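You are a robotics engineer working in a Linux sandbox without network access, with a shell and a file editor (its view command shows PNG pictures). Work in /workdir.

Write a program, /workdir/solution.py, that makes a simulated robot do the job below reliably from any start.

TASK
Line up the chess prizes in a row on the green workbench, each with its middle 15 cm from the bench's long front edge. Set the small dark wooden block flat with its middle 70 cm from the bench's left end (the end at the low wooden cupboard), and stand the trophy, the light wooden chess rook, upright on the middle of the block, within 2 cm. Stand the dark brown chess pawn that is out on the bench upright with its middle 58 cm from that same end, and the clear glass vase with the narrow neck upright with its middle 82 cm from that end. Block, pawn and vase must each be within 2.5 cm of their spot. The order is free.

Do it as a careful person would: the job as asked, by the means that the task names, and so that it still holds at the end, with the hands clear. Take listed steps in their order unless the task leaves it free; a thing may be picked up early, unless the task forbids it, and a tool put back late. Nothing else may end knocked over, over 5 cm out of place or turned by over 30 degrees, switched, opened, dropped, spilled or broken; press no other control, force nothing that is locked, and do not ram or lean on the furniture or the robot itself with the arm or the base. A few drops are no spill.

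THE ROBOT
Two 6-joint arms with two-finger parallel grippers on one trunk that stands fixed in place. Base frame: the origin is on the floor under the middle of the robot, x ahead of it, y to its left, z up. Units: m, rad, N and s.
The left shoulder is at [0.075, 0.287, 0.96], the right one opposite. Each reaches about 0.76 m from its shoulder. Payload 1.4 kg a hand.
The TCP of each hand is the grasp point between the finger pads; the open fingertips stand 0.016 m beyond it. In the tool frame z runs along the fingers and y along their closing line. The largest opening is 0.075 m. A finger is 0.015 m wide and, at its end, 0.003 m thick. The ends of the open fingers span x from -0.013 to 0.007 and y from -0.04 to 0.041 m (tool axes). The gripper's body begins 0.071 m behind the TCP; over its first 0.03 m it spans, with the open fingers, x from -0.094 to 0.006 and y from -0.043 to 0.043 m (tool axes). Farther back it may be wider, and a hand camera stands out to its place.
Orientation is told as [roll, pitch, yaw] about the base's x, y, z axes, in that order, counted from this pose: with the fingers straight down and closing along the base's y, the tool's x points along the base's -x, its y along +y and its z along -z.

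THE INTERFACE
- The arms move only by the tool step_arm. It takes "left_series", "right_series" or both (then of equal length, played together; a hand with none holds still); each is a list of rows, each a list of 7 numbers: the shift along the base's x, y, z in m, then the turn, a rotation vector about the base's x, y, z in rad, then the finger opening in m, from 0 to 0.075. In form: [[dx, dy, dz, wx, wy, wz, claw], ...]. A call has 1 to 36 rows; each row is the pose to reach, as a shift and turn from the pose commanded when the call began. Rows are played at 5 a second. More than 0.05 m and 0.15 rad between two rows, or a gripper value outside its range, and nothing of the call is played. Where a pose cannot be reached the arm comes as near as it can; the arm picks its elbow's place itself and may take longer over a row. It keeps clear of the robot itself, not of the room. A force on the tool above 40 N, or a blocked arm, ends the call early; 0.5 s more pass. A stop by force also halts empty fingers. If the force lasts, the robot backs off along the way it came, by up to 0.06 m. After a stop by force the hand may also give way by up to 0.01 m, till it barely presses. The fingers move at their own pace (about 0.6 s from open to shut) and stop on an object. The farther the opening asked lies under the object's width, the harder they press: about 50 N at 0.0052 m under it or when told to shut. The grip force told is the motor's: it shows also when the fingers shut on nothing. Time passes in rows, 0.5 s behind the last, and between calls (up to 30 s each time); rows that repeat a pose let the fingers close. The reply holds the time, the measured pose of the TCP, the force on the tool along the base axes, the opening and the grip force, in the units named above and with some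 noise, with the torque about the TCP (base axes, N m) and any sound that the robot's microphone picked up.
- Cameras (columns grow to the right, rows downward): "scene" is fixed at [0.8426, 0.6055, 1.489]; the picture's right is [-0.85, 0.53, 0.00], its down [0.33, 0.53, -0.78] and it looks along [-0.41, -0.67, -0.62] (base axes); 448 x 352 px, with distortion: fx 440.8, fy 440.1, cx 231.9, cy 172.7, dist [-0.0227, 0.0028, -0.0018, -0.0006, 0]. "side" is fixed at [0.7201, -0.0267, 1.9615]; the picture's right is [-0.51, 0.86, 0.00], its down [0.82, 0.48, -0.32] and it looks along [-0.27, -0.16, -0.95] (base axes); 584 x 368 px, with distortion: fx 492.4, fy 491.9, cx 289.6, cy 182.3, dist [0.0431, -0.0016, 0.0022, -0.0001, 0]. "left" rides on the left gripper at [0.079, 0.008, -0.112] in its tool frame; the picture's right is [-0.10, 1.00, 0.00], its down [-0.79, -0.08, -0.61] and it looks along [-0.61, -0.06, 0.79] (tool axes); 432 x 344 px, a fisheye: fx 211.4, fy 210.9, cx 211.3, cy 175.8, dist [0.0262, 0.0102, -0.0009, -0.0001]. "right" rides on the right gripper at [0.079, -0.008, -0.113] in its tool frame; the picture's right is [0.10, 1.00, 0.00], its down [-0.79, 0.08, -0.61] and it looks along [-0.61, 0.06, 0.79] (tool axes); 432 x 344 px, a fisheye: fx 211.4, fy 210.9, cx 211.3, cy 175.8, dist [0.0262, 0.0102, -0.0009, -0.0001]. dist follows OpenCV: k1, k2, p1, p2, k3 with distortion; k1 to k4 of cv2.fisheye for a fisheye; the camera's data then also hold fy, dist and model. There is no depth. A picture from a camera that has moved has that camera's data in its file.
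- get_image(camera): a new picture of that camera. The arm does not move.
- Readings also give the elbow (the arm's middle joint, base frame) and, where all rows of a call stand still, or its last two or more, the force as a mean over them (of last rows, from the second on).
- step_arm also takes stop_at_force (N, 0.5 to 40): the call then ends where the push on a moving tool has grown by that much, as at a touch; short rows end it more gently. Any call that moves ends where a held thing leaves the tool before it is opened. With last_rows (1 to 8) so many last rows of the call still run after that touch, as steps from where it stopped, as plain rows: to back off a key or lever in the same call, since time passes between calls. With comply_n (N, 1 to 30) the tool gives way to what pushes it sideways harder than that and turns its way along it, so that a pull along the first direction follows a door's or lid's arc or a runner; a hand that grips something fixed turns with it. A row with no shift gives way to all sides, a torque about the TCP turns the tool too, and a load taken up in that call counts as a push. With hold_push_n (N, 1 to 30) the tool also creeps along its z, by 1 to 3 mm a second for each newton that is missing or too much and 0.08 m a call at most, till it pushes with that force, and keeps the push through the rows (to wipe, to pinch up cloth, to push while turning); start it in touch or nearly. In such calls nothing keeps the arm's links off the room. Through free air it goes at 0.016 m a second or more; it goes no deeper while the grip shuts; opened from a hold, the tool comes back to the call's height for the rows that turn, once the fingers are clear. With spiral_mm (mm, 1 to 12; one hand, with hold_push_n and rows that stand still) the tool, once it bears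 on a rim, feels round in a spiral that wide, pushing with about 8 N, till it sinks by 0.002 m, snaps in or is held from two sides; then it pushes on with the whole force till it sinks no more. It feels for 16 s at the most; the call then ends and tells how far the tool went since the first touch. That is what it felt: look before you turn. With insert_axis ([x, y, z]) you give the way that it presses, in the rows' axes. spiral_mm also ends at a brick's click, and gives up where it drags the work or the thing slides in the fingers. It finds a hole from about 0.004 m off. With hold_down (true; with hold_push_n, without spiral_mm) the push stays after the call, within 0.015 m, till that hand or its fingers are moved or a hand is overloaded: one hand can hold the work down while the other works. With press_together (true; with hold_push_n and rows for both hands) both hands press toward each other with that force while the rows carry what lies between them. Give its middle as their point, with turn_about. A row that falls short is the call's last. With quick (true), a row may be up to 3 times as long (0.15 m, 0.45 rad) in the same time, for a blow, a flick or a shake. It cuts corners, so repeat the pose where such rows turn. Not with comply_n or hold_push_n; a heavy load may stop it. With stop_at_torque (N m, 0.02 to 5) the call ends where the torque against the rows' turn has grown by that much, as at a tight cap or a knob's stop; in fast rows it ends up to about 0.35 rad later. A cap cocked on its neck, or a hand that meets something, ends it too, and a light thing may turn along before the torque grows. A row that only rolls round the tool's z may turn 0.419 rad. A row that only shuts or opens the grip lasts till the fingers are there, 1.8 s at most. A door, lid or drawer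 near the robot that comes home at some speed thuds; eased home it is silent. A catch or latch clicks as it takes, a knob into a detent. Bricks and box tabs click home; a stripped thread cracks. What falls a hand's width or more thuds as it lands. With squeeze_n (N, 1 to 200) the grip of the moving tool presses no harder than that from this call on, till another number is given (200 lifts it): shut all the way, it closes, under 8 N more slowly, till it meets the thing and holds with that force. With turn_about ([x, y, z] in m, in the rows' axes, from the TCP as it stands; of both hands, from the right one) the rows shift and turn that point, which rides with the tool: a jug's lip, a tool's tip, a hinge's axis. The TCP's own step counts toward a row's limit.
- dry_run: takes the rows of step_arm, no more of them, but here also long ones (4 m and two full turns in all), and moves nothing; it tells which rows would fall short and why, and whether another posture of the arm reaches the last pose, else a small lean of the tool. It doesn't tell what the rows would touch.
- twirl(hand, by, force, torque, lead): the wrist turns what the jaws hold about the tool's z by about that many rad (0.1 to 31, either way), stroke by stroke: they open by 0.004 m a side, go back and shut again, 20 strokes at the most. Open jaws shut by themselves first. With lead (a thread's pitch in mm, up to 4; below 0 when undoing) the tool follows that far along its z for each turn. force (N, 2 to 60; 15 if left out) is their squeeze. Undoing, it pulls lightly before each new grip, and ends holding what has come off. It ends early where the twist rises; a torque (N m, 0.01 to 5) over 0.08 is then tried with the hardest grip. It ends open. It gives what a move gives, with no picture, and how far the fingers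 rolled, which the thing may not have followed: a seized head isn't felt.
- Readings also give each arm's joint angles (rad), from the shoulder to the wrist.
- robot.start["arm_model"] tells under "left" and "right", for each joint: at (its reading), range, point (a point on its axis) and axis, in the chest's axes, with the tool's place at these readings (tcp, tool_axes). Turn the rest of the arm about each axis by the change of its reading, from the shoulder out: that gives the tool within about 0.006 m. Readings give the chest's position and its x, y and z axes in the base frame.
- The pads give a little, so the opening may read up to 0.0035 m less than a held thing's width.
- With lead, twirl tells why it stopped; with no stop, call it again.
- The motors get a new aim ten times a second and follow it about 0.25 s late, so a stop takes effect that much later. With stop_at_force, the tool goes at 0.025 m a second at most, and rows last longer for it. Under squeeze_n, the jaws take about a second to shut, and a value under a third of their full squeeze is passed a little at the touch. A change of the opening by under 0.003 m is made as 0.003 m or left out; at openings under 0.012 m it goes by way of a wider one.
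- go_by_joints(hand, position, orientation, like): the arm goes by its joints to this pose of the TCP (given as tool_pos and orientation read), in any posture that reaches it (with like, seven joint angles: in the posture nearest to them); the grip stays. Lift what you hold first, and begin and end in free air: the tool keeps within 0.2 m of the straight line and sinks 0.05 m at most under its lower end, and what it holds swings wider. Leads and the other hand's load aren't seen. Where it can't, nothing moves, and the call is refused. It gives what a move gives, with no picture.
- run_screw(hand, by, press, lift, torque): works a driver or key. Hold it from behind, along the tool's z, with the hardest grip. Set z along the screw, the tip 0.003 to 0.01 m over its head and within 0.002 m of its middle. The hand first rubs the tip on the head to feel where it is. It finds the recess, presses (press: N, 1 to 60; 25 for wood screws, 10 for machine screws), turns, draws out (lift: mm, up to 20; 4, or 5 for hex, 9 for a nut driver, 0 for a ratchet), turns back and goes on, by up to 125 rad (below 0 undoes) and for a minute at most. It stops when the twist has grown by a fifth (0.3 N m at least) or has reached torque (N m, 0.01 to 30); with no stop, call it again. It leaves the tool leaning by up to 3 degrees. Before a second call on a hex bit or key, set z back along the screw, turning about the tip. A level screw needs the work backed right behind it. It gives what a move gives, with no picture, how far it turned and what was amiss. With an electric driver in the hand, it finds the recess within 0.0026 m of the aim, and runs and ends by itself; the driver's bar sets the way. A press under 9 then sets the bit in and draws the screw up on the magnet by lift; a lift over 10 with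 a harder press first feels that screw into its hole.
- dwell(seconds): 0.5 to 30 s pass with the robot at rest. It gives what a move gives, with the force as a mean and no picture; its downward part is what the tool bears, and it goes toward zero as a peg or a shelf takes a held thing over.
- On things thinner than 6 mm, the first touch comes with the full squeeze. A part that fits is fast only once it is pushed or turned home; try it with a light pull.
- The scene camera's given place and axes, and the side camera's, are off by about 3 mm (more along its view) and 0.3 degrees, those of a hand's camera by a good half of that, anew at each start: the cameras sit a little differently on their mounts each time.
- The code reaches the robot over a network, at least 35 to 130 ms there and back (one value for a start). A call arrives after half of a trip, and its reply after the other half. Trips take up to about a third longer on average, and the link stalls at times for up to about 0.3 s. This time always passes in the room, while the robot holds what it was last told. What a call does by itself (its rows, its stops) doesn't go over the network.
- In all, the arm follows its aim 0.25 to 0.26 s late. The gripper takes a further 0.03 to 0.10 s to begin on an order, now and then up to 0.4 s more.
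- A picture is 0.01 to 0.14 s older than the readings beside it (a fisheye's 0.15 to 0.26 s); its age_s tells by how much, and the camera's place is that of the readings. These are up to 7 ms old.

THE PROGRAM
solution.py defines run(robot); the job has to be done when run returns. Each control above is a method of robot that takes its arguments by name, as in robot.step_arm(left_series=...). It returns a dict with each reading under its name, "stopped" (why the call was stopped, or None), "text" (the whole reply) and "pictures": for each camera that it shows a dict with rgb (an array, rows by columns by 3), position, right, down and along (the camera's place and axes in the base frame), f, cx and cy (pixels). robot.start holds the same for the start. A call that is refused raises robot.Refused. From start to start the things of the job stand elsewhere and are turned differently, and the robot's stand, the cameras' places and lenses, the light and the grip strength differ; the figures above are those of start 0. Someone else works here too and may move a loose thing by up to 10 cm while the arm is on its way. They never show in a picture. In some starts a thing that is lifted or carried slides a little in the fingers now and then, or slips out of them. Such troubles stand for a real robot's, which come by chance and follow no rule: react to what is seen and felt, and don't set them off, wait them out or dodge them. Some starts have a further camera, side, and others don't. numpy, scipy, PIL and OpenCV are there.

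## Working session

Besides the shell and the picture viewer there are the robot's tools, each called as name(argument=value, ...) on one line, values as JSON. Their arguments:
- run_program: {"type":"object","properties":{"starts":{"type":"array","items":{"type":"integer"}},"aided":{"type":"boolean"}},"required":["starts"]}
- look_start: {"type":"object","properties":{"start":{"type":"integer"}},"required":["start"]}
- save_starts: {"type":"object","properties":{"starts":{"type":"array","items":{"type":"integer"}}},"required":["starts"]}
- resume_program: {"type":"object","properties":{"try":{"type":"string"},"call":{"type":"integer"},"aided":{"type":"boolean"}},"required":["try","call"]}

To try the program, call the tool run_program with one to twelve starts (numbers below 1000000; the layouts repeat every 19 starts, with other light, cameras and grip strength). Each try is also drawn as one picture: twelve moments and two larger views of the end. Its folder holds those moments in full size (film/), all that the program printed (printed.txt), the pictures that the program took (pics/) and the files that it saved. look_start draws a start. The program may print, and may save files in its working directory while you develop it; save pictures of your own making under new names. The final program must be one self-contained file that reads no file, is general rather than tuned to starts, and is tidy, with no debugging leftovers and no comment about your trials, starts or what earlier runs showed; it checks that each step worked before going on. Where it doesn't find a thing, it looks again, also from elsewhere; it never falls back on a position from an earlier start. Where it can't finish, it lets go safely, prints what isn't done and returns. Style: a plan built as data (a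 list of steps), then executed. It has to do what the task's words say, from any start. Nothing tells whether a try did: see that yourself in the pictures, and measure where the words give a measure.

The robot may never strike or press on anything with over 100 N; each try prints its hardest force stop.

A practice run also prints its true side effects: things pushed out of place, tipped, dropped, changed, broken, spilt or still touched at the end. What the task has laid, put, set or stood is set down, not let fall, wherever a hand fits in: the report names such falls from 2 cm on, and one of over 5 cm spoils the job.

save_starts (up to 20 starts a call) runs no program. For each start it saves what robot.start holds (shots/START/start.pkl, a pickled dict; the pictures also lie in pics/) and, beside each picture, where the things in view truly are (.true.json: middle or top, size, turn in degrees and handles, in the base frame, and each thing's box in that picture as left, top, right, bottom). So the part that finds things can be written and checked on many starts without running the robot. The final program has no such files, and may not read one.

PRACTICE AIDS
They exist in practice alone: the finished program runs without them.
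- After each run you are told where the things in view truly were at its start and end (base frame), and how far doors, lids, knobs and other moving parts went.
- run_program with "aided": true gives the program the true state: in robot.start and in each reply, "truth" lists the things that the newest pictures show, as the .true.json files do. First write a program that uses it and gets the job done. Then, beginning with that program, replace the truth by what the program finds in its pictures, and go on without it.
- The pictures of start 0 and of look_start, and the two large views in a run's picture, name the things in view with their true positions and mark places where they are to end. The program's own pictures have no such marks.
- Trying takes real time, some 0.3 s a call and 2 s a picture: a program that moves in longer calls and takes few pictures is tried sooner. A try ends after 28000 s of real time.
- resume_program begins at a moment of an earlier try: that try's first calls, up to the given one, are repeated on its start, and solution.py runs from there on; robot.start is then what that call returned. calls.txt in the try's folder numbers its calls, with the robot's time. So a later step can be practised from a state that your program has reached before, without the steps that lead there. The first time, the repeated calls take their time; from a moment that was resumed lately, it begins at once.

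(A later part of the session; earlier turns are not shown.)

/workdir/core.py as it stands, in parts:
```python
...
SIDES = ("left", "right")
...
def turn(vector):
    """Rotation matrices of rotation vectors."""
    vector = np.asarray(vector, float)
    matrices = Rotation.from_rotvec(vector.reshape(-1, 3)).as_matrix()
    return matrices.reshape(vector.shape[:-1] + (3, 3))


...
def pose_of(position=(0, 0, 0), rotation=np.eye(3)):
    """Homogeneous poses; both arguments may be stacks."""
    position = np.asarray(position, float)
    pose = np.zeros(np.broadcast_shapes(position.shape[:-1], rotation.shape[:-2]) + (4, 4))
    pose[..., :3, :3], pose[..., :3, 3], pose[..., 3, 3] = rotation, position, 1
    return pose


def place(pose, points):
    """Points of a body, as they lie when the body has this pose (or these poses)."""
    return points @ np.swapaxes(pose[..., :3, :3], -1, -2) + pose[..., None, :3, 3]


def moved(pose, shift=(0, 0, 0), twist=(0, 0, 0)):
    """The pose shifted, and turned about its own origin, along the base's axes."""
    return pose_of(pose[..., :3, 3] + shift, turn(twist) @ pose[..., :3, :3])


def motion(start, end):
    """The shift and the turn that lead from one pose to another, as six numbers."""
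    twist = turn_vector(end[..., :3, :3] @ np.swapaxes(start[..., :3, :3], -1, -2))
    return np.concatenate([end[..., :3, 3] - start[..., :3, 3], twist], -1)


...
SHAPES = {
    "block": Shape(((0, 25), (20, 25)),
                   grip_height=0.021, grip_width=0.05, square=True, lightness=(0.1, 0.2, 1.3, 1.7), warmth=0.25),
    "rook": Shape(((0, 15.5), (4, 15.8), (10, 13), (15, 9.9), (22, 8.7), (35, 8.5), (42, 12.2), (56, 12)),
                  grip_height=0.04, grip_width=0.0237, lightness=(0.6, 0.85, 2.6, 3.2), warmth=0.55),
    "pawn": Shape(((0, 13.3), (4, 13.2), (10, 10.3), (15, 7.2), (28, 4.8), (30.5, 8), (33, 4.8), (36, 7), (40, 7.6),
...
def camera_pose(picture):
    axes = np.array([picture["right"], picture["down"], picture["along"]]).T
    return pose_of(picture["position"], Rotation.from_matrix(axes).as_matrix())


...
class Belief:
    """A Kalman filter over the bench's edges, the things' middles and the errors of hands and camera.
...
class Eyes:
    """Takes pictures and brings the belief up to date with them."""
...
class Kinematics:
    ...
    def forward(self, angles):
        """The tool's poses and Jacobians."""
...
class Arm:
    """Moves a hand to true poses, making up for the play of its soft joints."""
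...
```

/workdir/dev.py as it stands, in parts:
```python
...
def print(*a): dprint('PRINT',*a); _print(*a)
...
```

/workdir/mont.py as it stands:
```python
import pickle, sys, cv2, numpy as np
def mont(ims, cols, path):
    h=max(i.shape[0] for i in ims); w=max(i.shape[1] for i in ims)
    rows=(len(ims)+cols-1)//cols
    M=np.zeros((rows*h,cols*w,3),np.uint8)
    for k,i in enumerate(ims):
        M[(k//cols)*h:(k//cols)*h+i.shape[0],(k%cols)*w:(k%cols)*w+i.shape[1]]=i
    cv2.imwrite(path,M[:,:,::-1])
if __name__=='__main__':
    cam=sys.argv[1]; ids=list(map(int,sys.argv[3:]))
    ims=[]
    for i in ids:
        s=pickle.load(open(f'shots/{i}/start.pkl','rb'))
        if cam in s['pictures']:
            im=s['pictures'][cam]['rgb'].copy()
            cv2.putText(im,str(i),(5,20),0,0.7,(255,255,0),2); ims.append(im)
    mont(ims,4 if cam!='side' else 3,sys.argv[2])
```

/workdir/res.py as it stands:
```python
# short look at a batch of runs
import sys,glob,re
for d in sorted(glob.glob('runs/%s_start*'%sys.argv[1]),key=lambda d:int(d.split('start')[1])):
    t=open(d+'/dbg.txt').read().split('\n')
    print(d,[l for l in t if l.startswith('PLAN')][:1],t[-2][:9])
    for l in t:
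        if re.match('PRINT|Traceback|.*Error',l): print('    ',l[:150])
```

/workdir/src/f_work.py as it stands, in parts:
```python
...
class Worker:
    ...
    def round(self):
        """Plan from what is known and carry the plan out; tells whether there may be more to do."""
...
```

run_program(starts=[2,3,4,5,6,7,8,9], aided=true)

```text
start 2: the program ran to its end; ended at 214 s after 183 calls; force stops 0; side effects: none; picture: runs/008_start2/film.png
truly, at the start (base frame, m): walnut plinth middle [0.376, -0.201, 0.81], turned 9.0 degrees; workbench front strip top [0.425, -0.15, 0.8], turned -90.0 degrees; chess rook middle [0.385, -0.008, 0.828], turned 10.0 degrees; walnut plinth top top [0.376, -0.201, 0.819], turned -3.0 degrees; chess pawn middle [0.468, 0.259, 0.824], turned -60.0 degrees; bud vase middle [0.509, -0.225, 0.875], turned 129.0 degrees; big cardboard offcut middle [0.645, 0.169, 0.802], turned -88.0 degrees
truly, at the end (base frame, m): walnut plinth middle [0.45, 0.053, 0.81], turned 29.0 degrees; workbench front strip top [0.425, -0.15, 0.8], turned -90.0 degrees; chess rook middle [0.455, 0.055, 0.848], turned -6.0 degrees; walnut plinth top top [0.45, 0.053, 0.819], turned 17.0 degrees; chess pawn middle [0.449, 0.175, 0.824], turned -75.0 degrees; bud vase middle [0.449, -0.061, 0.875], turned 143.0 degrees; super glue tube middle [0.649, -0.448, 0.805], turned 118.0 degrees
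truly, parts that move: right turn button turns from 0 (shut) to 90 (open) degrees: -0 at the start, -0 to -0 on the way, -0 at the end; blue motor shaft turns from 0 (shut) to 360 (open) degrees: 0 at the start, 0 to 0 on the way, 0 at the end; left turn button turns from 0 (shut) to 90 (open) degrees: 0 at the start, 0 to 0 on the way, 0 at the end
Done: block, rook, pawn and vase stand in their places.

start 3: the program ran to its end; ended at 211 s after 175 calls; force stops 0; side effects: none; picture: runs/008_start3/film.png
truly, at the start (base frame, m): walnut plinth middle [0.428, -0.248, 0.81], turned 129.0 degrees; workbench front strip top [0.475, -0.2, 0.8], turned -90.0 degrees; chess rook middle [0.383, -0.041, 0.828], turned -71.0 degrees; walnut plinth top top [0.428, -0.248, 0.819], turned 117.0 degrees; chess pawn middle [0.439, 0.152, 0.824], turned 81.0 degrees; bud vase middle [0.565, -0.243, 0.875], turned -120.0 degrees
truly, at the end (base frame, m): walnut plinth middle [0.503, -0.006, 0.81], turned 134.0 degrees; workbench front strip top [0.475, -0.2, 0.8], turned -90.0 degrees; chess rook middle [0.507, -0.002, 0.848], turned -86.0 degrees; walnut plinth top top [0.503, -0.006, 0.819], turned 122.0 degrees; chess pawn middle [0.503, 0.114, 0.824], turned 66.0 degrees; bud vase middle [0.504, -0.118, 0.875], turned -104.0 degrees
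truly, parts that move: blue motor shaft turns from 0 (shut) to 360 (open) degrees: 0 at the start, 0 to 0 on the way, 0 at the end; left turn button turns from 0 (shut) to 90 (open) degrees: 0 at the start, 0 to 0 on the way, 0 at the end; right turn button turns from 0 (shut) to 90 (open) degrees: -0 at the start, -0 to -0 on the way, -0 at the end
Done: block, rook, pawn and vase stand in their places.

start 4: the program ran to its end; ended at 233 s after 184 calls; force stops 0; side effects: none; picture: runs/008_start4/film.png
truly, at the start (base frame, m): walnut plinth middle [0.519, -0.052, 0.81], turned 19.0 degrees; workbench front strip top [0.525, -0.15, 0.8], turned -90.0 degrees; chess rook middle [0.443, -0.05, 0.828], turned 33.0 degrees; walnut plinth top top [0.519, -0.052, 0.819], turned 7.0 degrees; chess pawn middle [0.55, 0.298, 0.824], turned 134.0 degrees; bud vase middle [0.497, -0.319, 0.875], turned 123.0 degrees
truly, at the end (base frame, m): walnut plinth middle [0.553, 0.047, 0.81], turned 15.0 degrees; workbench front strip top [0.525, -0.15, 0.8], turned -90.0 degrees; chess rook middle [0.559, 0.047, 0.848], turned 47.0 degrees; walnut plinth top top [0.553, 0.047, 0.819], turned 3.0 degrees; chess pawn middle [0.548, 0.165, 0.824], turned 119.0 degrees; bud vase middle [0.554, -0.063, 0.875], turned 154.0 degrees
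truly, parts that move: right turn button turns from 0 (shut) to 90 (open) degrees: -0 at the start, -0 to -0 on the way, -0 at the end; left turn button turns from 0 (shut) to 90 (open) degrees: 0 at the start, 0 to 0 on the way, 0 at the end
Done: block, rook, pawn and vase stand in their places.

start 5: the program ran to its end; ended at 247 s after 204 calls; force stops 0; side effects: none; picture: runs/008_start5/film.png
truly, at the start (base frame, m): walnut plinth middle [0.469, -0.23, 0.81], turned -13.0 degrees; workbench front strip top [0.525, -0.15, 0.8], turned -90.0 degrees; chess rook middle [0.481, -0.032, 0.828], turned -164.0 degrees; walnut plinth top top [0.469, -0.23, 0.819], turned -25.0 degrees; chess pawn middle [0.508, 0.383, 0.824], turned -68.0 degrees; bud vase middle [0.524, -0.137, 0.875], turned -39.0 degrees
truly, at the end (base frame, m): walnut plinth middle [0.554, 0.046, 0.81], turned 15.0 degrees; workbench front strip top [0.525, -0.15, 0.8], turned -90.0 degrees; chess rook middle [0.559, 0.043, 0.848], turned -126.0 degrees; walnut plinth top top [0.554, 0.046, 0.819], turned 3.0 degrees; chess pawn middle [0.553, 0.166, 0.824], turned -98.0 degrees; bud vase middle [0.558, -0.071, 0.875], turned -23.0 degrees
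truly, parts that move: left turn button turns from 0 (shut) to 90 (open) degrees: 0 at the start, 0 to 0 on the way, 0 at the end; right turn button turns from 0 (shut) to 90 (open) degrees: -0 at the start, -0 to -0 on the way, -0 at the end; left outlet switch turns from -12 (shut) to 12 (open) degrees: -12 at the start, -12 to -12 on the way, -12 at the end; blue motor shaft turns from 0 (shut) to 360 (open) degrees: 0 at the start, 0 to 0 on the way, 0 at the end
Looking and planning anew: the rook is not where it was
Done: block, rook, pawn and vase stand in their places.

start 6: the program ran to its end; ended at 219 s after 182 calls; force stops 0; side effects: none; picture: runs/008_start6/film.png
truly, at the start (base frame, m): walnut plinth middle [0.449, -0.26, 0.81], turned 147.0 degrees; workbench front strip top [0.475, -0.15, 0.8], turned -90.0 degrees; chess rook middle [0.364, 0.042, 0.828], turned -75.0 degrees; walnut plinth top top [0.449, -0.26, 0.819], turned 135.0 degrees; chess pawn middle [0.438, 0.206, 0.824], turned 60.0 degrees; bud vase middle [0.545, -0.271, 0.875], turned -67.0 degrees
truly, at the end (base frame, m): walnut plinth middle [0.505, 0.018, 0.81], turned -148.0 degrees; workbench front strip top [0.475, -0.15, 0.8], turned -90.0 degrees; chess rook middle [0.51, 0.02, 0.848], turned -90.0 degrees; walnut plinth top top [0.505, 0.018, 0.819], turned -160.0 degrees; chess pawn middle [0.501, 0.145, 0.824], turned 45.0 degrees; bud vase middle [0.504, -0.089, 0.875], turned -40.0 degrees
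truly, parts that move: blue motor shaft turns from 0 (shut) to 360 (open) degrees: 0 at the start, 0 to 0 on the way, 0 at the end; right turn button turns from 0 (shut) to 90 (open) degrees: -0 at the start, -0 to -0 on the way, -0 at the end; left turn button turns from 0 (shut) to 90 (open) degrees: 0 at the start, 0 to 0 on the way, 0 at the end
Done: block, rook, pawn and vase stand in their places.

start 7: the program ran to its end; ended at 249 s after 202 calls; force stops 0; side effects: none; picture: runs/008_start7/film.png
truly, at the start (base frame, m): walnut plinth middle [0.537, -0.264, 0.81], turned 164.0 degrees; workbench front strip top [0.575, -0.2, 0.8], turned -90.0 degrees; chess rook middle [0.599, -0.095, 0.828], turned -127.0 degrees; walnut plinth top top [0.537, -0.264, 0.819], turned 152.0 degrees; chess pawn middle [0.466, 0.294, 0.824], turned 65.0 degrees; bud vase middle [0.662, -0.295, 0.875], turned -83.0 degrees
truly, at the end (base frame, m): walnut plinth middle [0.599, 0.002, 0.81], turned 179.0 degrees; workbench front strip top [0.575, -0.2, 0.8], turned -90.0 degrees; chess rook middle [0.603, 0.007, 0.848], turned -129.0 degrees; walnut plinth top top [0.599, 0.002, 0.819], turned 167.0 degrees; chess pawn middle [0.605, 0.114, 0.824], turned 50.0 degrees; bud vase middle [0.606, -0.119, 0.875], turned -63.0 degrees
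truly, parts that move: right turn button turns from 0 (shut) to 90 (open) degrees: -0 at the start, -0 to -0 on the way, -0 at the end; left turn button turns from 0 (shut) to 90 (open) degrees: 0 at the start, 0 to 0 on the way, 0 at the end
Looking and planning anew: the rook is not where it was
Done: block, rook, pawn and vase stand in their places.

start 8: the program ran to its end; ended at 213 s after 176 calls; force stops 0; side effects: none; picture: runs/008_start8/film.png
truly, at the start (base frame, m): walnut plinth middle [0.496, -0.172, 0.81], turned -53.0 degrees; workbench front strip top [0.475, -0.2, 0.8], turned -90.0 degrees; chess rook middle [0.417, 0.031, 0.828], turned -38.0 degrees; walnut plinth top top [0.496, -0.172, 0.819], turned -65.0 degrees; chess pawn middle [0.378, 0.274, 0.824], turned -25.0 degrees; bud vase middle [0.551, -0.311, 0.875], turned -22.0 degrees
truly, at the end (base frame, m): walnut plinth middle [0.498, 0.013, 0.81], turned -75.0 degrees; workbench front strip top [0.475, -0.2, 0.8], turned -90.0 degrees; chess rook middle [0.504, 0.01, 0.848], turned -54.0 degrees; walnut plinth top top [0.498, 0.013, 0.819], turned -87.0 degrees; chess pawn middle [0.501, 0.131, 0.824], turned -41.0 degrees; bud vase middle [0.502, -0.104, 0.875], turned 9.0 degrees
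truly, parts that move: right turn button turns from 0 (shut) to 90 (open) degrees: -0 at the start, -0 to -0 on the way, -0 at the end; left turn button turns from 0 (shut) to 90 (open) degrees: 0 at the start, 0 to 0 on the way, 0 at the end
Done: block, rook, pawn and vase stand in their places.

start 9: the program ran to its end; ended at 218 s after 188 calls; force stops 0; side effects: none; picture: runs/008_start9/film.png
truly, at the start (base frame, m): walnut plinth middle [0.42, -0.248, 0.81], turned 128.0 degrees; workbench front strip top [0.425, -0.2, 0.8], turned -90.0 degrees; chess rook middle [0.458, -0.117, 0.828], turned -104.0 degrees; walnut plinth top top [0.42, -0.248, 0.819], turned 116.0 degrees; chess pawn middle [0.394, 0.265, 0.824], turned 164.0 degrees; bud vase middle [0.484, -0.394, 0.875], turned 108.0 degrees; big cardboard offcut middle [0.645, 0.119, 0.802], turned -88.0 degrees; black cross connector middle [0.678, -0.362, 0.81], turned -74.0 degrees
truly, at the end (base frame, m): walnut plinth middle [0.447, 0.01, 0.81], turned 136.0 degrees; workbench front strip top [0.425, -0.2, 0.8], turned -90.0 degrees; chess rook middle [0.446, 0.012, 0.848], turned -89.0 degrees; walnut plinth top top [0.447, 0.01, 0.819], turned 124.0 degrees; chess pawn middle [0.452, 0.127, 0.824], turned 134.0 degrees; bud vase middle [0.455, -0.102, 0.875], turned 153.0 degrees; super glue tube middle [0.649, -0.498, 0.805], turned 118.0 degrees; motor lead middle [0.628, 0.572, 0.811]
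truly, parts that move: right turn button turns from 0 (shut) to 90 (open) degrees: -0 at the start, -0 to -0 on the way, -0 at the end; blue motor shaft turns from 0 (shut) to 360 (open) degrees: 0 at the start, 0 to 0 on the way, 0 at the end; left turn button turns from 0 (shut) to 90 (open) degrees: 0 at the start, 0 to 0 on the way, 0 at the end
Done: block, rook, pawn and vase stand in their places.
```

```bash
cd /workdir; ls runs/008_start6; python res.py 008; for s in 6 8 9; do echo == $s; head -6 runs/008_start$s/dbg.txt | cut -c1-200; tail -6 runs/008_start$s/dbg.txt | head -4 | cut -c1-200; done
```

```text
calls.txt
dbg.txt
film
film.png
log.pkl
pics
printed.txt
solution.py
runs/008_start2 ['PLAN block r L25 y9>30 c2.2 | rook r L30 y45>30 c5.3 | pawn l L10 y0>-15 c0.3 | vase r L20 y15>30 c0.7'] cpu 23.34
     PRINT Done: block, rook, pawn and vase stand in their places.
runs/008_start3 ['PLAN block r L30 y39>45 c1.7 | pawn l L20 y-15>-30 c0.4 | vase r L30 y-0>15 c1.1 | rook r L30 y45>30 c5.5'] cpu 23.63
     PRINT Done: block, rook, pawn and vase stand in their places.
runs/008_start4 ['PLAN block r L40 y18>15 c5.0 | rook l L40 y-45>-30 c6.0 | pawn l L30 y-0>-15 c1.1 | vase r L40 y-0>30 c2.0'] cpu 21.98
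     PRINT Done: block, rook, pawn and vase stand in their places.
runs/008_start5 ['PLAN pawn l L25 y15>-15 c1.2 | vase r L40 y15>30 c1.4 | block r L40 y-12>15 c10.6 | rook l L40 y-30>-30 c5.9'] cpu 28.49
     PRINT Looking and planning anew: the rook is not where it was
     PRINT Done: block, rook, pawn and vase stand in their places.
runs/008_start6 ['PLAN block r L35 y-33>30 c2.2 | rook r L35 y45>30 c5.7 | pawn l L20 y-15>-30 c0.5 | vase r L25 y-0>30 c1.0'] cpu 26.57
     PRINT Done: block, rook, pawn and vase stand in their places.
runs/008_start7 ['PLAN block r L50 y-16>-0 c5.5 | rook r L55 y45>30 c7.9 | pawn l L40 y-0>-15 c1.9 | vase r L50 y0>15 c3.7'] cpu 25.08
     PRINT Looking and planning anew: the rook is not where it was
     PRINT Done: block, rook, pawn and vase stand in their places.
runs/008_start8 ['PLAN block r L30 y37>15 c1.8 | rook l L30 y-15>-30 c5.4 | pawn l L15 y-0>-15 c0.6 | vase r L25 y0>30 c1.1'] cpu 21.99
     PRINT Done: block, rook, pawn and vase stand in their places.
runs/008_start9 ['PLAN block r L25 y38>45 c1.6 | rook r L25 y30>45 c5.3 | pawn l L10 y0>-30 c0.5 | vase r L20 y-15>30 c1.1'] cpu 22.17
     PRINT Done: block, rook, pawn and vase stand in their places.
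== 6
3 look scene b*:0.95 r*:0.50 p*:0.99 v*:0.84 | b[7 2 0] p[4 2 0] v[6 2 0] | bench [  3. -47.] skew 
5 look left p:1.00 b:0.97 r*:0.89 | b[7 5 0] p[4 6 0] r[5 9 0] | bench [  3. -48.] skew [ 3.4 -5.5 -0.7]
7 look left p:0.99 r:0.86 | p[4 5 0] r[5 8 0] | bench [ 3. -4.] skew [ 2.9 -6.2 -1. ]
9 look left p:1.00 p*:0.98 | p[ 11 -35   0] | bench [  3. -39.] skew [ 3.3 -6.5 -0.7]
12 look right r:0.88 b:0.99 v:0.85 p:0.99 | b[3 2 0] p[-2 -5  0] r[1 3 0] v[3 4 0] | bench [ -3. -25.] skew [1.1 2.4 3.3]
14 look right b:1.00 v:0.51 r:0.86 p:0.95 | b[1 0 0] p[-2 -4  0] r[0 2 0] v[3 2 0] | bench [ -4. -25.] skew [0.3 2.7 3.4]
174 look scene p:0.99 r:0.50 v:0.87 | p[0 9 0] r[0 7 0] v[0 5 0] | bench [ -4. -16.] skew 
176 look left p:0.97 r:0.67 b:0.88 | b[ 0  7 -1] p[-1  8  0] r[0 6 0] | bench [ -4. -15.] skew [ 1.6 -5.9 -0.6]
178 look left p:1.00 r:0.65 b:0.90 v:0.57 | b[ 1  7 -1] p[-1  8  0] r[0 7 0] v[1 6 0] | bench [ -4. -16.] skew [ 2.  -5.8 -0.7]
181 look right v:0.72 r:0.59 b:0.84 p:0.94 | b[ 0  7 -1] p[-1  8  0] r[0 7 0] v[1 6 0] | bench [ -4. -16.] skew [-0.2  2.4  3.4]
== 8
3 look scene b*:0.97 r*:0.83 p*:0.57 v*:0.86 | b[-3  5  0] p[-1  8  0] r[-2  6  0] v[-2  4  0] | bench [-4. -2.] skew 
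5 look left r:0.99 p:0.95 b:0.99 | b[-2 -5  0] p[ 2 -3  0] r[ 0 -5  0] | bench [-3. -2.] skew [-2.6  1.4 -0. ]
7 look left p:1.00 r:1.00 b:0.99 | b[-2 -6  0] p[ 1 -3  0] r[ 0 -5  0] | bench [-4.  1.] skew [-1.6  2.2 -0.3]
9 look left p:0.99 | p[1 0 0] | bench [-5. 11.] skew [-1.2  2.6 -0.6]
12 look right r:1.00 b:1.00 v:0.79 p:0.97 | b[-3  2  0] p[1 3 0] r[-2  1  0] v[-4  2  0] | bench [-5. 14.] skew [2.3 1.9 0.6]
14 look right v:0.47 b:0.99 r:1.00 | b[-4  1  0] r[-2  1  0] v[-5  2  0] | bench [-6. 13.] skew [1.9 2.5 0.7]
168 look scene v:0.83 r:0.39 p:0.96 | p[1 3 0] r[1 2 0] v[ 2 -1  0] | bench [-3. 16.] skew 
170 look left p:0.95 r:0.68 b:0.91 | b[ 2  1 -1] p[2 2 0] r[1 1 0] | bench [-3. 16.] skew [-1.8  2.2 -0.8]
172 look left p:1.00 r:0.64 b:0.92 v:0.51 | b[ 2  1 -1] p[2 2 0] r[1 1 0] v[ 2 -1  0] | bench [-3. 16.] skew [-1.9  2.3 -0.8]
175 look right v:0.60 r:0.59 b:0.74 p:0.98 | b[ 2  1 -1] p[2 2 0] r[1 1 0] v[1 0 0] | bench [-3. 16.] skew [1.9 1.7 0.3]
== 9
3 look scene b*:0.94 r*:0.77 p*:0.96 v*:0.90 | b[ 0 -9  0] p[-3 -7  0] r[ 0 -8  0] v[ 1 -8  0] | bench [-3.  3.] skew 
5 look left p:0.99 b:0.99 | b[ -4 -14   0] p[-5 -6  0] | bench [-8.  2.] skew [-0.9  2.1  1.7]
7 look left p:0.99 r:0.72 b:0.76 | b[-2 -9  0] p[-3 -3  0] r[-2 -4  0] | bench [-6. -3.] skew [-0.9  2.2  1.5]
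9 look left p:0.98 | p[-3  0  0] | bench [-6.  7.] skew [-0.6  2.2  1.2]
12 look right r:- r*:- b:1.00 v:0.50 p:- p*:0.40 | b[-2 -6  0] v[ 1 -7  0] | bench [-7.  7.] skew [-1.6 -0.3  1.8]
14 look right b:0.99 v:0.67 r:- r*:0.20 | b[-1 -2  0] v[-2 -2  0] | bench [-6.  9.] skew [-2.  -1.6  1.8]
180 look scene p:0.97 r:0.37 v:0.78 b:0.39 | b[ 2 -2 -1] p[2 0 0] r[ 2 -4  0] v[ 0 -7  0] | bench [-3.  8.] skew 
182 look left p:0.94 r:0.42 b:0.81 | b[ 2 -2 -1] p[ 2 -1  0] r[ 2 -4  0] | bench [-3.  8.] skew [-0.5  1.9  1.1]
184 look left r:0.45 p:0.98 b:0.87 v:0.62 | b[ 2 -3 -1] p[ 1 -1  0] r[ 2 -3  0] v[ 0 -6  0] | bench [-3.  8.] skew [-0.7  1.9  1.2]
187 look right v:0.77 r:- r*:- b:0.78 p:0.57 | b[ 2 -2 -1] p[ 1 -1  0] v[ 0 -6  0] | bench [-3.  9.] skew [-1.3 -2.3  1.7]
```

```bash
cd /workdir; python - <<'E'
import pickle,cv2
from mont import mont
ims=[]
for s in (6,8,9,2):
    L=pickle.load(open(f'runs/008_start{s}/log.pkl','rb'))
    k=[n for n,(t,r) in enumerate(L) if n and r.get('pictures')][:4]
    for n in k:
        (c,p),=L[n][1]['pictures'].items(); im=p['rgb'].copy()
        cv2.putText(im,f'{s}:{n} '+' '.join(m[0] for m in L[n][1].get('_meas',[]) if m[0]!='thing'),(5,20),0,0.6,(255,255,0),2); ims.append(im)
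mont(ims,4,'v/p.png')
E
```

```text
(no output)
```

View /workdir/v/p.png

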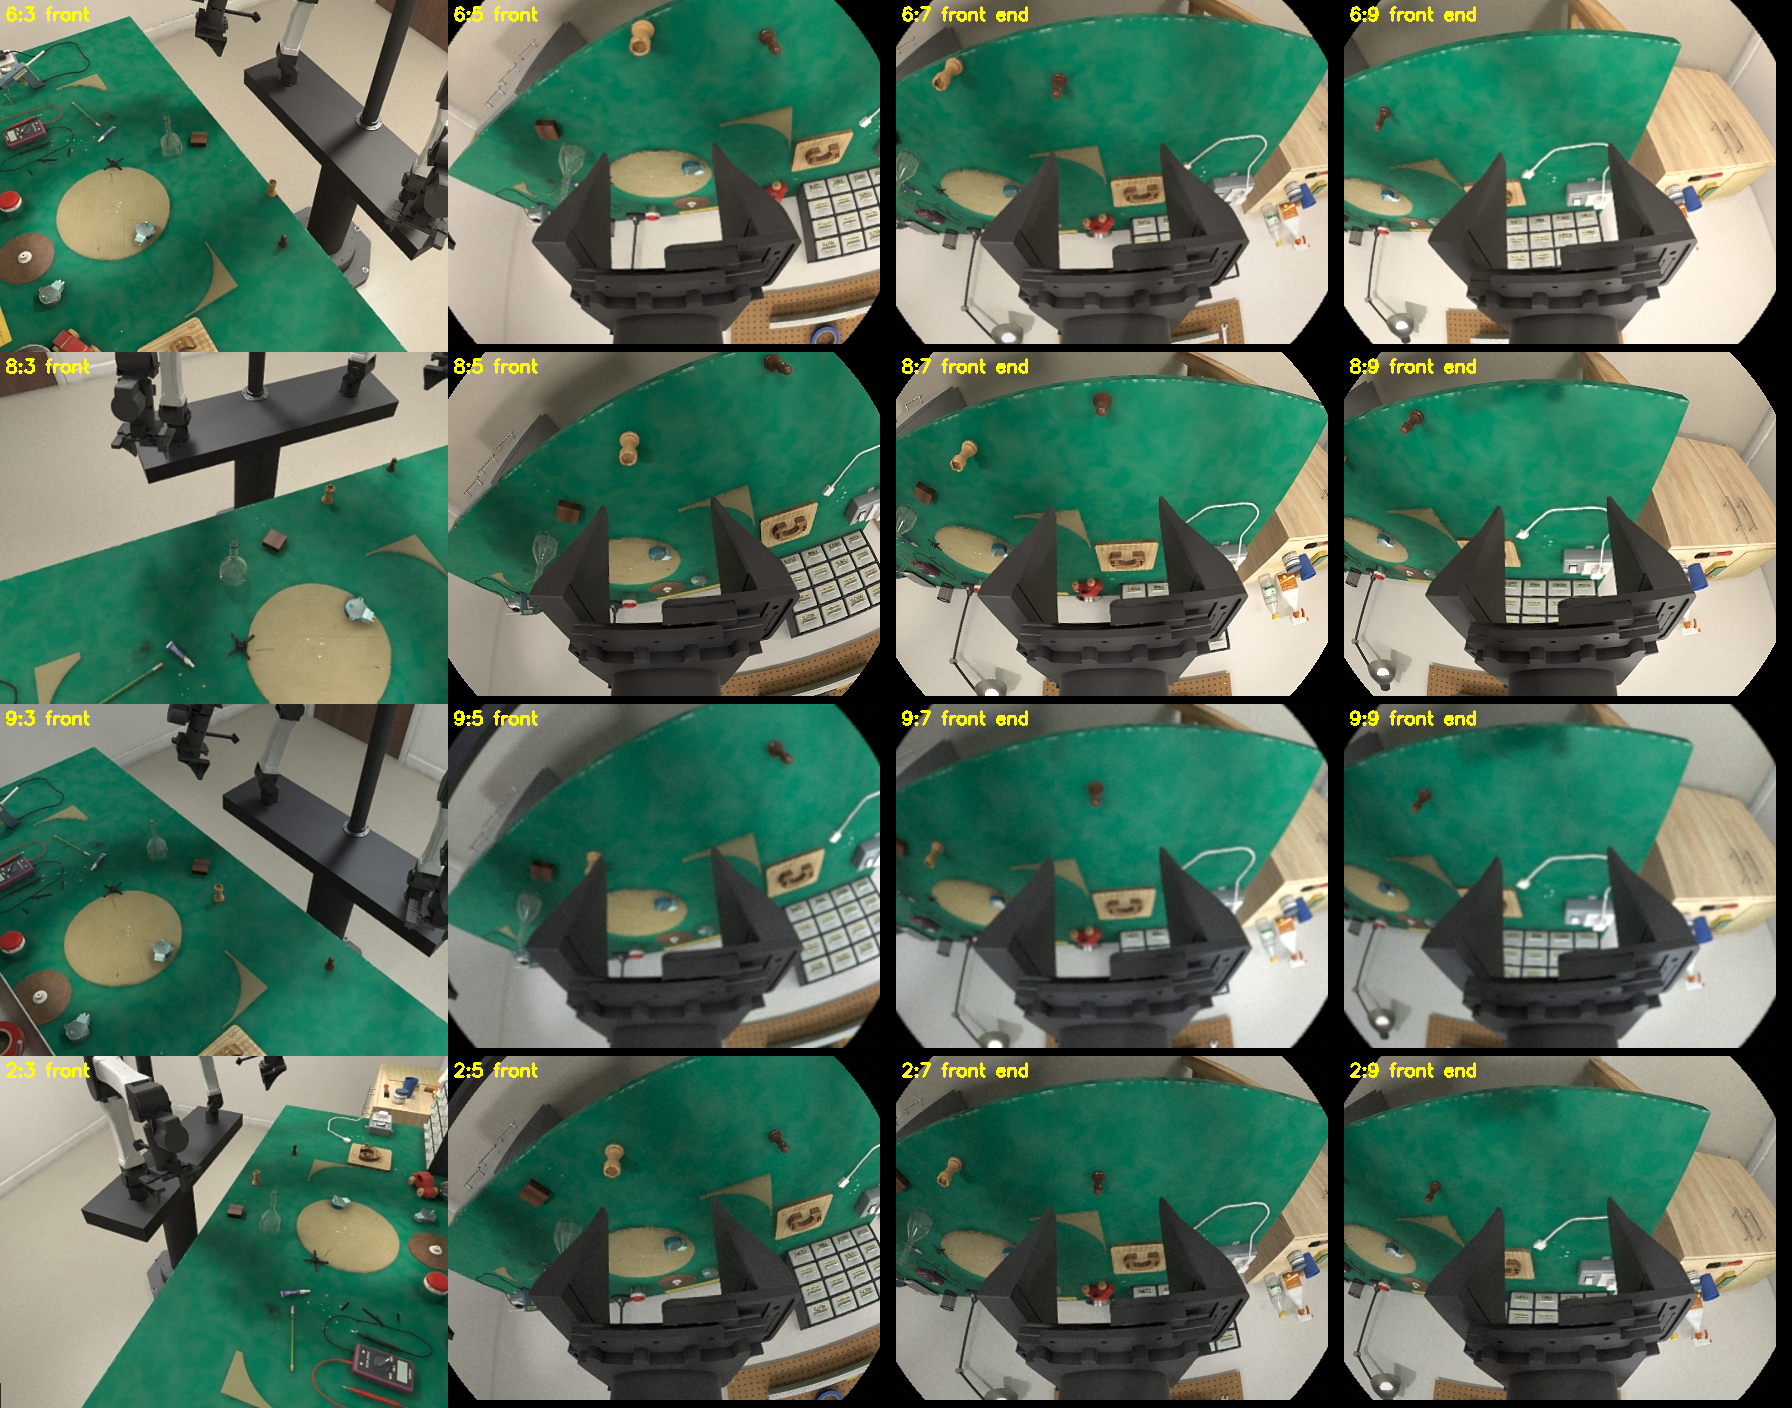

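```bash
cd /workdir; cat > hm.py <<'E'
import sys,pickle,glob,types,os
exec(open('core.py').read())
from scipy.optimize import least_squares
np.set_printoptions(precision=1,suppress=True,linewidth=220)
TN={'walnut plinth':'block','chess rook':'rook','chess pawn':'pawn','bud vase':'vase'}
def load(run):
    f=run+'/meas.pkl'
    if os.path.exists(f): return pickle.load(open(f,'rb'))
    L=pickle.load(open(run+'/log.pkl','rb')); st=L[0][1]; th={}; out=[]; prev={s:np.zeros(7) for s in SIDES}; dirs={s:np.zeros(7) for s in SIDES}
    for n,(tag,r) in enumerate(L):
        for t in r.get('truth') or []: th[TN.get(t['name'],t['name'])]=t
        if 'left_tool_pos' in r:
            last=r
            for s in SIDES:
                q=np.array(r[s+'_joint angles']); dirs[s]=np.clip(dirs[s]+(q-prev[s])/0.01,-1,1); prev[s]=q
        if n and r.get('pictures'):
            (c,p),=r['pictures'].items(); t=th['workbench front strip']['top']
            out.append(dict(n=n,tag=tag,cam=c,told=camera_pose(p),q=prev.get(c),dirs=dirs.get(c),meas=r.get('_meas',[]),held='_grip' in r,truth={k:np.array(th[k]['centre']) for k in SHAPES if k in th},edge=t[0]-.12,end=t[1]+.9,
                            force=last.get(c+'_contact_force'),moment=last.get(c+'_moment')))
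    st={k:v for k,v in st.items() if k not in('truth','text')}; st['pictures']={c:{k:v for k,v in p.items() if k!='rgb'} for c,p in st['pictures'].items()}
    pickle.dump((st,out),open(f,'wb')); return st,out
def setup(run,side):
    st,out=load(run); b=Belief(); rb=types.SimpleNamespace(start=st); arms={s:Arm(rb,s,b) for s in SIDES}; E=Eyes(rb,b,arms); K=arms[side].kinematics
    F=[f for f in out if f['cam']==side and f['meas']]
    return K,E.mounts[side],F
def resid(cams,F,raw=False):
    R=[]
    for T,f in zip(cams,F):
        for m in f['meas']:
            if m[0]=='thing':
                _,name,mid,S,match,ax=m
                if match<0.5: continue
                d=place(np.linalg.inv(T),f['truth'][name][None])[0]-mid
                C=2*S+0.015**2*np.outer(mid,mid)+(0.003**2*mid@mid+0.0007**2)*np.eye(3)
                R.append(np.linalg.solve(np.linalg.cholesky(C),d))
            else:
                P=place(T,m[1]); e=T[:3,3]; h=e+(P-e)*((m[2]-e[2])/(P-e)[:,2])[:,None]; dist=np.linalg.norm(m[1],axis=1)
                R.append(((h[:,0]-f['edge']) if m[0]=='front' else (f['end']-h[:,1]))/(0.001+0.6*dist/(e[2]-.8)*dist/211))
    return R if raw else np.concatenate(R)
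if __name__=='__main__':
  for run in sorted(glob.glob('runs/008_start*')):
    for side in SIDES:
        K,M,F=setup(run,side); told=np.array([f['told'] for f in F]); tool=told@np.linalg.inv(M); q=np.array([f['q'] for f in F])[:,K.moving]; dirs=np.array([f['dirs'] for f in F])[:,K.moving]
        T0,J=K.forward(q); g=J[:,2,:]
        def byj(dq): return K.forward(q+dq)[0]@np.linalg.inv(T0)@tool
        def mnt(T,x): return T@M@pose_of(x[:3],turn(x[3:6]))
        mp=[.002]*3+[.003]*3
        models={'A':(mp+[.06]*3+[.004]*3,lambda x:mnt(moved(tool@pose_of(rotation=turn(x[6:9])),x[9:12]),x)),
                'B':(mp+[.04]*6,lambda x:mnt(byj(x[6:12]),x)),
                'C':(mp+[.04]*6+[.1]*4,lambda x:mnt(byj(x[6:12]+g*np.r_[0,x[12:16],0]),x)),
                'D':(mp+[.04]*6+[.01]*6,lambda x:mnt(byj(x[6:12]+dirs*x[12:18]),x)),
                'E':(mp+[.04]*6+[.03]*6,lambda x:mnt(byj(x[6:12]+(q-K.rest)*x[12:18]),x))}
        o=[]
        for k,(pr,fn) in models.items():
            pr=np.array(pr); s=least_squares(lambda z:np.r_[resid(fn(z*pr),F),z],np.zeros(len(pr)),loss='soft_l1',f_scale=2,max_nfev=15)
            o.append('%s %.2f'%(k,np.sqrt(np.mean(s.fun[:-len(pr)]**2))))
            if k=='B': xb=np.degrees(s.x*pr)[6:12]
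        print(run[-6:],side[0],len(F),' '.join(o),xb,flush=True)
E
OMP_NUM_THREADS=1 python hm.py
```

```text
start2 l 17 A 1.18 B 0.79 C 0.78 D 0.69 E 0.71 [ 0.8  0.5 -0.   0.7  2.3  1.5]
start2 r 39 A 1.63 B 1.25 C 1.18 D 1.15 E 1.03 [-1.   2.1 -1.7  2.8  0.4  3. ]
start3 l 17 A 1.38 B 0.99 C 0.97 D 0.96 E 0.94 [-0.7  0.9 -0.6 -0.4 -2.3 -1.3]
start3 r 37 A 1.70 B 1.25 C 1.24 D 1.17 E 1.03 [-0.3  0.4  0.7  0.6 -1.1 -1.1]
start4 l 33 A 1.11 B 1.00 C 0.97 D 0.92 E 0.91 [ 0.7 -0.5  0.8 -2.   0.7 -0.5]
start4 r 28 A 1.26 B 1.01 C 0.96 D 0.91 E 0.89 [-0.5  0.9 -0.6  1.6 -0.9 -4.4]
start5 l 33 A 1.60 B 1.47 C 1.48 D 1.40 E 1.48 [-0.4  1.3 -0.8 -0.1 -1.7  0.4]
start5 r 29 A 1.58 B 1.16 C 1.16 D 0.97 E 0.93 [-0.   1.1 -0.5  1.4  2.   0.3]
start6 l 17 A 4.14 B 1.28 C 1.19 D 1.13 E 0.95 [ 0.5 -0.8  0.8 -6.2 -1.6  0.5]
start6 r 40 A 1.53 B 1.65 C 1.53 D 1.57 E 1.12 [-1.8  2.1 -1.8  2.3 -1.2  2.7]
start7 l 19 A 0.94 B 0.82 C 0.80 D 0.77 E 0.81 [-0.5  0.6 -0.5  0.1 -1.  -0.5]
start7 r 41 A 1.37 B 1.06 C 0.90 D 0.98 E 0.81 [ 0.4  0.   0.8 -2.1  0.8 -0.7]
start8 l 28 A 1.97 B 1.30 C 1.17 D 1.26 E 0.96 [-1.1  1.2 -0.7  2.9  0.5  0.1]
start8 r 24 A 1.67 B 1.08 C 1.08 D 0.97 E 1.06 [ 0.   1.7 -1.7  2.8  1.1  0.6]
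start9 l 18 A 1.69 B 1.32 C 1.21 D 1.11 E 0.83 [-1.2  0.8 -1.4  2.9 -0.6 -2.5]
start9 r 42 A 1.58 B 1.58 C 1.55 D 1.37 E 1.12 [ 0.5  0.2  0.7 -2.2 -0.7  2.4]
```

```bash
cd /workdir; cat > hm2.py <<'E'
from hm import *
tot={}
for run in sorted(glob.glob('runs/008_start*'))[:8]:
    for side in SIDES:
        K,M,F=setup(run,side)
        if len(F)<25: continue
        told=np.array([f['told'] for f in F]); tool=told@np.linalg.inv(M); q=np.array([f['q'] for f in F])[:,K.moving]; dirs=np.array([f['dirs'] for f in F])[:,K.moving]
        T0,J=K.forward(q); g=J[:,2,:]
        def byj(dq): return K.forward(q+dq)[0]@np.linalg.inv(T0)@tool
        def mnt(T,x): return T@M@pose_of(x[:3],turn(x[3:6]))
        mp=[.002]*3+[.003]*3; dq=q-q.mean(0)
        def orient(dq_): # joint errors give the turn only
            T=byj(dq_); T[:,:3,3]=tool[:,:3,3]; return T
        models={'B':(mp+[.04]*6,lambda x:mnt(byj(x[6:12]),x)),
                'E':(mp+[.04]*6+[.03]*6,lambda x:mnt(byj(x[6:12]+dq*x[12:18]),x)),
                'G':(mp+[.04]*6+[.03]*3+[.005]*3,lambda x:mnt(byj(x[6:12])@pose_of(x[15:18],turn(x[12:15])),x)),
                'H':(mp+[.04]*6+[.01]*3+[.005]*3,lambda x:mnt(pose_of([0.06,0,.8])@pose_of(x[15:18],turn(x[12:15]))@pose_of([-0.06,0,-.8])@byj(x[6:12]),x)),
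                'O':(mp+[.04]*6+[.005]*3,lambda x:mnt(moved(orient(x[6:12]),x[12:15]),x)),
                'ED':(mp+[.04]*6+[.03]*6+[.005]*6,lambda x:mnt(byj(x[6:12]+dq*x[12:18]+dirs*x[18:24]),x))}
        o=[]
        for k,(pr,fn) in models.items():
            pr=np.array(pr); s=least_squares(lambda z:np.r_[resid(fn(z*pr),F),z],np.zeros(len(pr)),loss='soft_l1',f_scale=2,max_nfev=12)
            o.append('%s %.2f'%(k,np.sqrt(np.mean(s.fun[:-len(pr)]**2))))
            if k=='ED':
                x=s.x*pr; d=motion(tool,byj(x[6:12]+dq*x[12:18]+dirs*x[18:24])); ex='off %s slope%% %s play %s tcp mean %s sd %s mnt %s'%(np.degrees(x[6:12]),x[12:18]*100,np.degrees(x[18:24]),d[:,:3].mean(0)*1000,d[:,:3].std(0)*1000,x[:3]*1000)
        print(run[-6:],side[0],len(F),' '.join(o),'\n     ',ex,flush=True)
E
OMP_NUM_THREADS=1 python hm2.py
```

```text
start2 r 39 B 1.25 E 1.03 G 1.23 H 0.86 O 1.18 ED 0.98 
      off [ 0.   2.9 -3.1  2.5  0.9  3.6] slope% [-1.6 -2.4 -0.8 -1.5  5.4 -2.4] play [-0.2 -0.  -0.  -0.  -0.1 -0.2] tcp mean [ 2.8  0.7 -7.2] sd [1.6 2.1 1.9] mnt [-3.9  0.2 -2.7]
start3 r 37 B 1.25 E 1.03 G 1.23 H 0.90 O 1.49 ED 0.97 
      off [-0.2  1.3 -0.4  0.8 -0.8 -1. ] slope% [-2.  -1.1  0.1  0.  -0.7 -0. ] play [-0.1 -0.1 -0.   0.  -0.  -0.2] tcp mean [-1.2 -0.9 -8.1] sd [1.  2.8 0.9] mnt [-3.1  1.7 -0.6]
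start4 l 33 B 1.00 E 0.91 G 0.99 H 0.89 O 0.93 ED 0.83 
      off [ 0.3 -1.5  2.  -2.   0.5 -0.9] slope% [ 0.5  1.8 -0.4 -0.6 -0.4  0.5] play [-0.1 -0.   0.  -0.1 -0.1 -0.1] tcp mean [-1.  -0.2  4.1] sd [1.  1.  0.8] mnt [-1.5 -2.7 -3.1]
start4 r 28 B 1.01 E 0.88 G 0.94 H 0.93 O 1.14 ED 0.80 
      off [-0.1  1.7 -1.6  1.4 -0.7 -4.2] slope% [-1.4 -1.6 -0.9 -0.7  0.1 -3.5] play [-0.1 -0.  -0.  -0.  -0.   0. ] tcp mean [ 2.6 -2.2 -5.6] sd [0.6 1.8 0.8] mnt [1.2 0.  1.6]
start5 l 33 B 1.47 E 1.48 G 1.46 H 1.45 O 1.49 ED 1.39 
      off [-0.5  0.9 -0.9  0.2 -1.8  0.2] slope% [ 0.  -0.6 -1.  -1.4 -0.1  0.2] play [-0.1 -0.1 -0.  -0.   0.   0. ] tcp mean [ 2.  -1.7 -2.4] sd [1.5 1.  0.7] mnt [-0.   0.  -1.6]
start5 r 29 B 1.16 E 0.93 G 1.09 H 0.94 O 1.37 ED 0.82 
      off [ 0.5  1.2 -0.6  0.8  2.2  0.6] slope% [-1.9 -0.7 -0.5 -0.6 -0.4 -1.1] play [-0.1 -0.  -0.  -0.  -0.1 -0. ] tcp mean [ 0.1 -2.7 -7.2] sd [1.2 1.8 1.5] mnt [ 0.5  3.8 -0.7]
start6 r 40 B 1.65 E 1.11 G 1.65 H 0.90 O 1.23 ED 1.00 
      off [-1.3  2.9 -2.4  2.3 -0.7  3. ] slope% [-2.1 -2.8 -0.1 -0.5  2.4 -1.5] play [-0.2 -0.1 -0.1  0.1 -0.1 -0.1] tcp mean [  4.   -4.8 -11.2] sd [2.4 2.  1.5] mnt [-0.2  5.3 -4.9]
start7 r 41 B 1.06 E 0.81 G 1.05 H 0.76 O 1.08 ED 0.71 
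      off [ 0.6 -2.1  2.7 -2.6  1.1 -0.7] slope% [ 1.5  1.6 -0.7 -1.  -0.6 -0. ] play [-0.2 -0.  -0.   0.  -0.1 -0. ] tcp mean [-2.6  0.2  7.5] sd [1.4 1.4 1.5] mnt [ 0.4  0.9 -1.3]
start8 l 28 B 1.30 E 0.96 G 1.26 H 0.85 O 1.14 ED 0.92 
      off [-0.3  2.3 -2.1  2.   1.2  0.7] slope% [-2.8 -2.7 -1.1 -0.4  0.8 -4. ] play [-0.1  0.  -0.  -0.1 -0.  -0. ] tcp mean [ 3.   4.6 -6. ] sd [2.2 3.1 1.5] mnt [-0.  -1.1 -2. ]
start9 r 42 B 1.58 E 1.13 G 1.57 H 1.03 O 1.27 ED 1.00 
      off [ 0.  -1.6  3.1 -3.7 -0.9  2. ] slope% [ 1.6  1.1 -0.7  0.3 -0.2 -0.2] play [-0.2 -0.  -0.   0.   0.1  0.1] tcp mean [-0.7  3.2 -1.4] sd [1.8 2.3 1.2] mnt [ 1.7  3.1 -1.4]
```

```bash
cd /workdir; cat > hm3.py <<'E'
from hm import *
for run in sorted(glob.glob('runs/008_start*'))[:8]:
    for side in SIDES:
        K,M,F=setup(run,side)
        told=np.array([f['told'] for f in F]); tool=told@np.linalg.inv(M); q=np.array([f['q'] for f in F])[:,K.moving]; dirs=np.array([f['dirs'] for f in F])[:,K.moving]
        T0,J=K.forward(q); g=J[:,2,:]
        def byj(dq): return K.forward(q+dq)[0]@np.linalg.inv(T0)@tool
        def mnt(T,x): return T@M@pose_of(x[:3],turn(x[3:6]))
        mp=[.002]*3+[.003]*3; c=pose_of(K.points[0]); ci=np.linalg.inv(c)
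        models={'S':(mp+[.04]*6+[.02]*3,lambda x:mnt(moved(byj(x[6:12]),x[12:15]),x)),
                'H':(mp+[.04]*6+[.02]*3+[.01]*3,lambda x:mnt(c@pose_of(x[12:15],turn(x[15:18]))@ci@byj(x[6:12]),x)),
                'SD':(mp+[.04]*6+[.02]*3+[.003],lambda x:mnt(moved(byj(x[6:12]+dirs*x[15]),x[12:15]),x))}
        o=[]
        for k,(pr,fn) in models.items():
            pr=np.array(pr); s=least_squares(lambda z:np.r_[resid(fn(z*pr),F),z],np.zeros(len(pr)),loss='soft_l1',f_scale=2,max_nfev=12)
            o.append('%s %.2f'%(k,np.sqrt(np.mean(s.fun[:-len(pr)]**2))))
            if k=='SD':
                x=s.x*pr; d=motion(tool,moved(byj(x[6:12]),x[12:15])); ex='off %s shift %s play %.2f tcp %s sd %s mnt %s'%(np.degrees(x[6:12]),(x[12:15]*1000).round(),np.degrees(x[15]),(d[:,:3].mean(0)*1000).round(),(d[:,:3].std(0)*1000).round(),(x[:3]*1000).round())
        print(run[-1:],side[0],len(F),' '.join(o),ex,flush=True)
E
OMP_NUM_THREADS=1 python hm3.py
```

```text
2 l 17 S 0.69 H 0.67 SD 0.66 off [ 0.7  0.6  0.8 -0.   2.2  1.3] shift [6. 1. 6.] play -0.05 tcp [ 2.  2. -1.] sd [2. 1. 0.] mnt [0. 0. 1.]
2 r 39 S 1.03 H 0.85 SD 1.01 off [ 0.1  1.4 -0.3  2.2  0.8  3.5] shift [12. -1.  5.] play -0.04 tcp [ 4. -5. -5.] sd [1. 2. 2.] mnt [ 1. -2. -0.]
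3 l 17 S 0.97 H 0.85 SD 0.97 off [-0.3  0.6 -0.5 -0.3 -2.2 -1. ] shift [ 2.  4. -2.] play -0.01 tcp [ 4. -0. -3.] sd [1. 1. 0.] mnt [ 1. -1. -2.]
3 r 37 S 0.97 H 0.90 SD 0.94 off [-0.   0.1  1.2  0.9 -0.8 -1.1] shift [11.  0.  3.] play -0.06 tcp [ 2. -2. -6.] sd [1. 3. 1.] mnt [-1. -1. -2.]
4 l 33 S 0.92 H 0.89 SD 0.88 off [ 0.2  0.2  0.6 -2.1  0.5 -0.8] shift [-4. -0.  3.] play -0.06 tcp [ 1. -2.  2.] sd [1. 2. 1.] mnt [-1. -1. -6.]
4 r 28 S 0.94 H 0.93 SD 0.89 off [ 0.2  0.4  0.   1.5 -0.7 -3.8] shift [ 9. -1. -0.] play -0.06 tcp [ 3. -2. -6.] sd [1. 2. 1.] mnt [1. 1. 1.]
5 l 33 S 1.47 H 1.45 SD 1.44 off [-0.3  0.7 -0.1 -0.5 -1.7  0.4] shift [1. 2. 1.] play -0.06 tcp [ 2. -1. -3.] sd [1. 1. 0.] mnt [-0.  1. -1.]
5 r 29 S 0.98 H 0.94 SD 0.94 off [0.5 1.1 1.2 0.4 2.4 0.9] shift [10.  2. 13.] play -0.05 tcp [ 3. -3. -4.] sd [2. 1. 2.] mnt [ 2. -0. -2.]
6 l 17 S 0.84 H 0.80 SD 0.81 off [-0.6  0.1 -0.6 -5.2 -2.3 -0.3] shift [-23.   4.  -3.] play -0.04 tcp [-1. -5.  2.] sd [2. 6. 1.] mnt [ 1.  0. -1.]
6 r 40 S 0.95 H 0.91 SD 0.90 off [-0.6  0.6  0.7  1.7 -0.8  3.3] shift [13. -1.  4.] play -0.07 tcp [ 4. -6. -7.] sd [1. 3. 1.] mnt [ 0.  1. -2.]
7 l 19 S 0.79 H 0.74 SD 0.78 off [-0.3  0.6  0.  -0.3 -0.9 -0.4] shift [2. 3. 4.] play -0.02 tcp [3. 3. 0.] sd [1. 1. 1.] mnt [-1. -1. -3.]
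7 r 41 S 0.77 H 0.76 SD 0.75 off [-0.   1.1  0.2 -3.   0.9 -0.9] shift [-9.  2. 10.] play -0.05 tcp [-1.  1.  7.] sd [2. 2. 1.] mnt [ 1.  2. -3.]
8 l 28 S 0.93 H 0.85 SD 0.91 off [ 0.2 -0.  -0.3  3.2  1.3  1. ] shift [15. -0. -5.] play -0.05 tcp [ 4.  5. -5.] sd [2. 3. 1.] mnt [-1. -4. -2.]
8 r 24 S 1.04 H 0.93 SD 1.03 off [ 0.8  1.1 -0.3  2.1  1.2  0.9] shift [ 9. -5.  4.] play -0.03 tcp [ 1. -4. -5.] sd [1. 2. 1.] mnt [-3. -0. -1.]
9 l 18 S 0.88 H 0.75 SD 0.86 off [ 0.3 -0.3  0.4  2.   0.1 -1.3] shift [15.  0. -6.] play -0.05 tcp [ 5.  2. -6.] sd [1. 3. 1.] mnt [ 0. -1. -0.]
9 r 42 S 1.13 H 1.03 SD 1.10 off [-0.1  0.5 -0.2 -2.1 -1.1  1.9] shift [-8. -4.  2.] play -0.05 tcp [-1.  3.  1.] sd [2. 2. 1.] mnt [2. 1. 0.]
```

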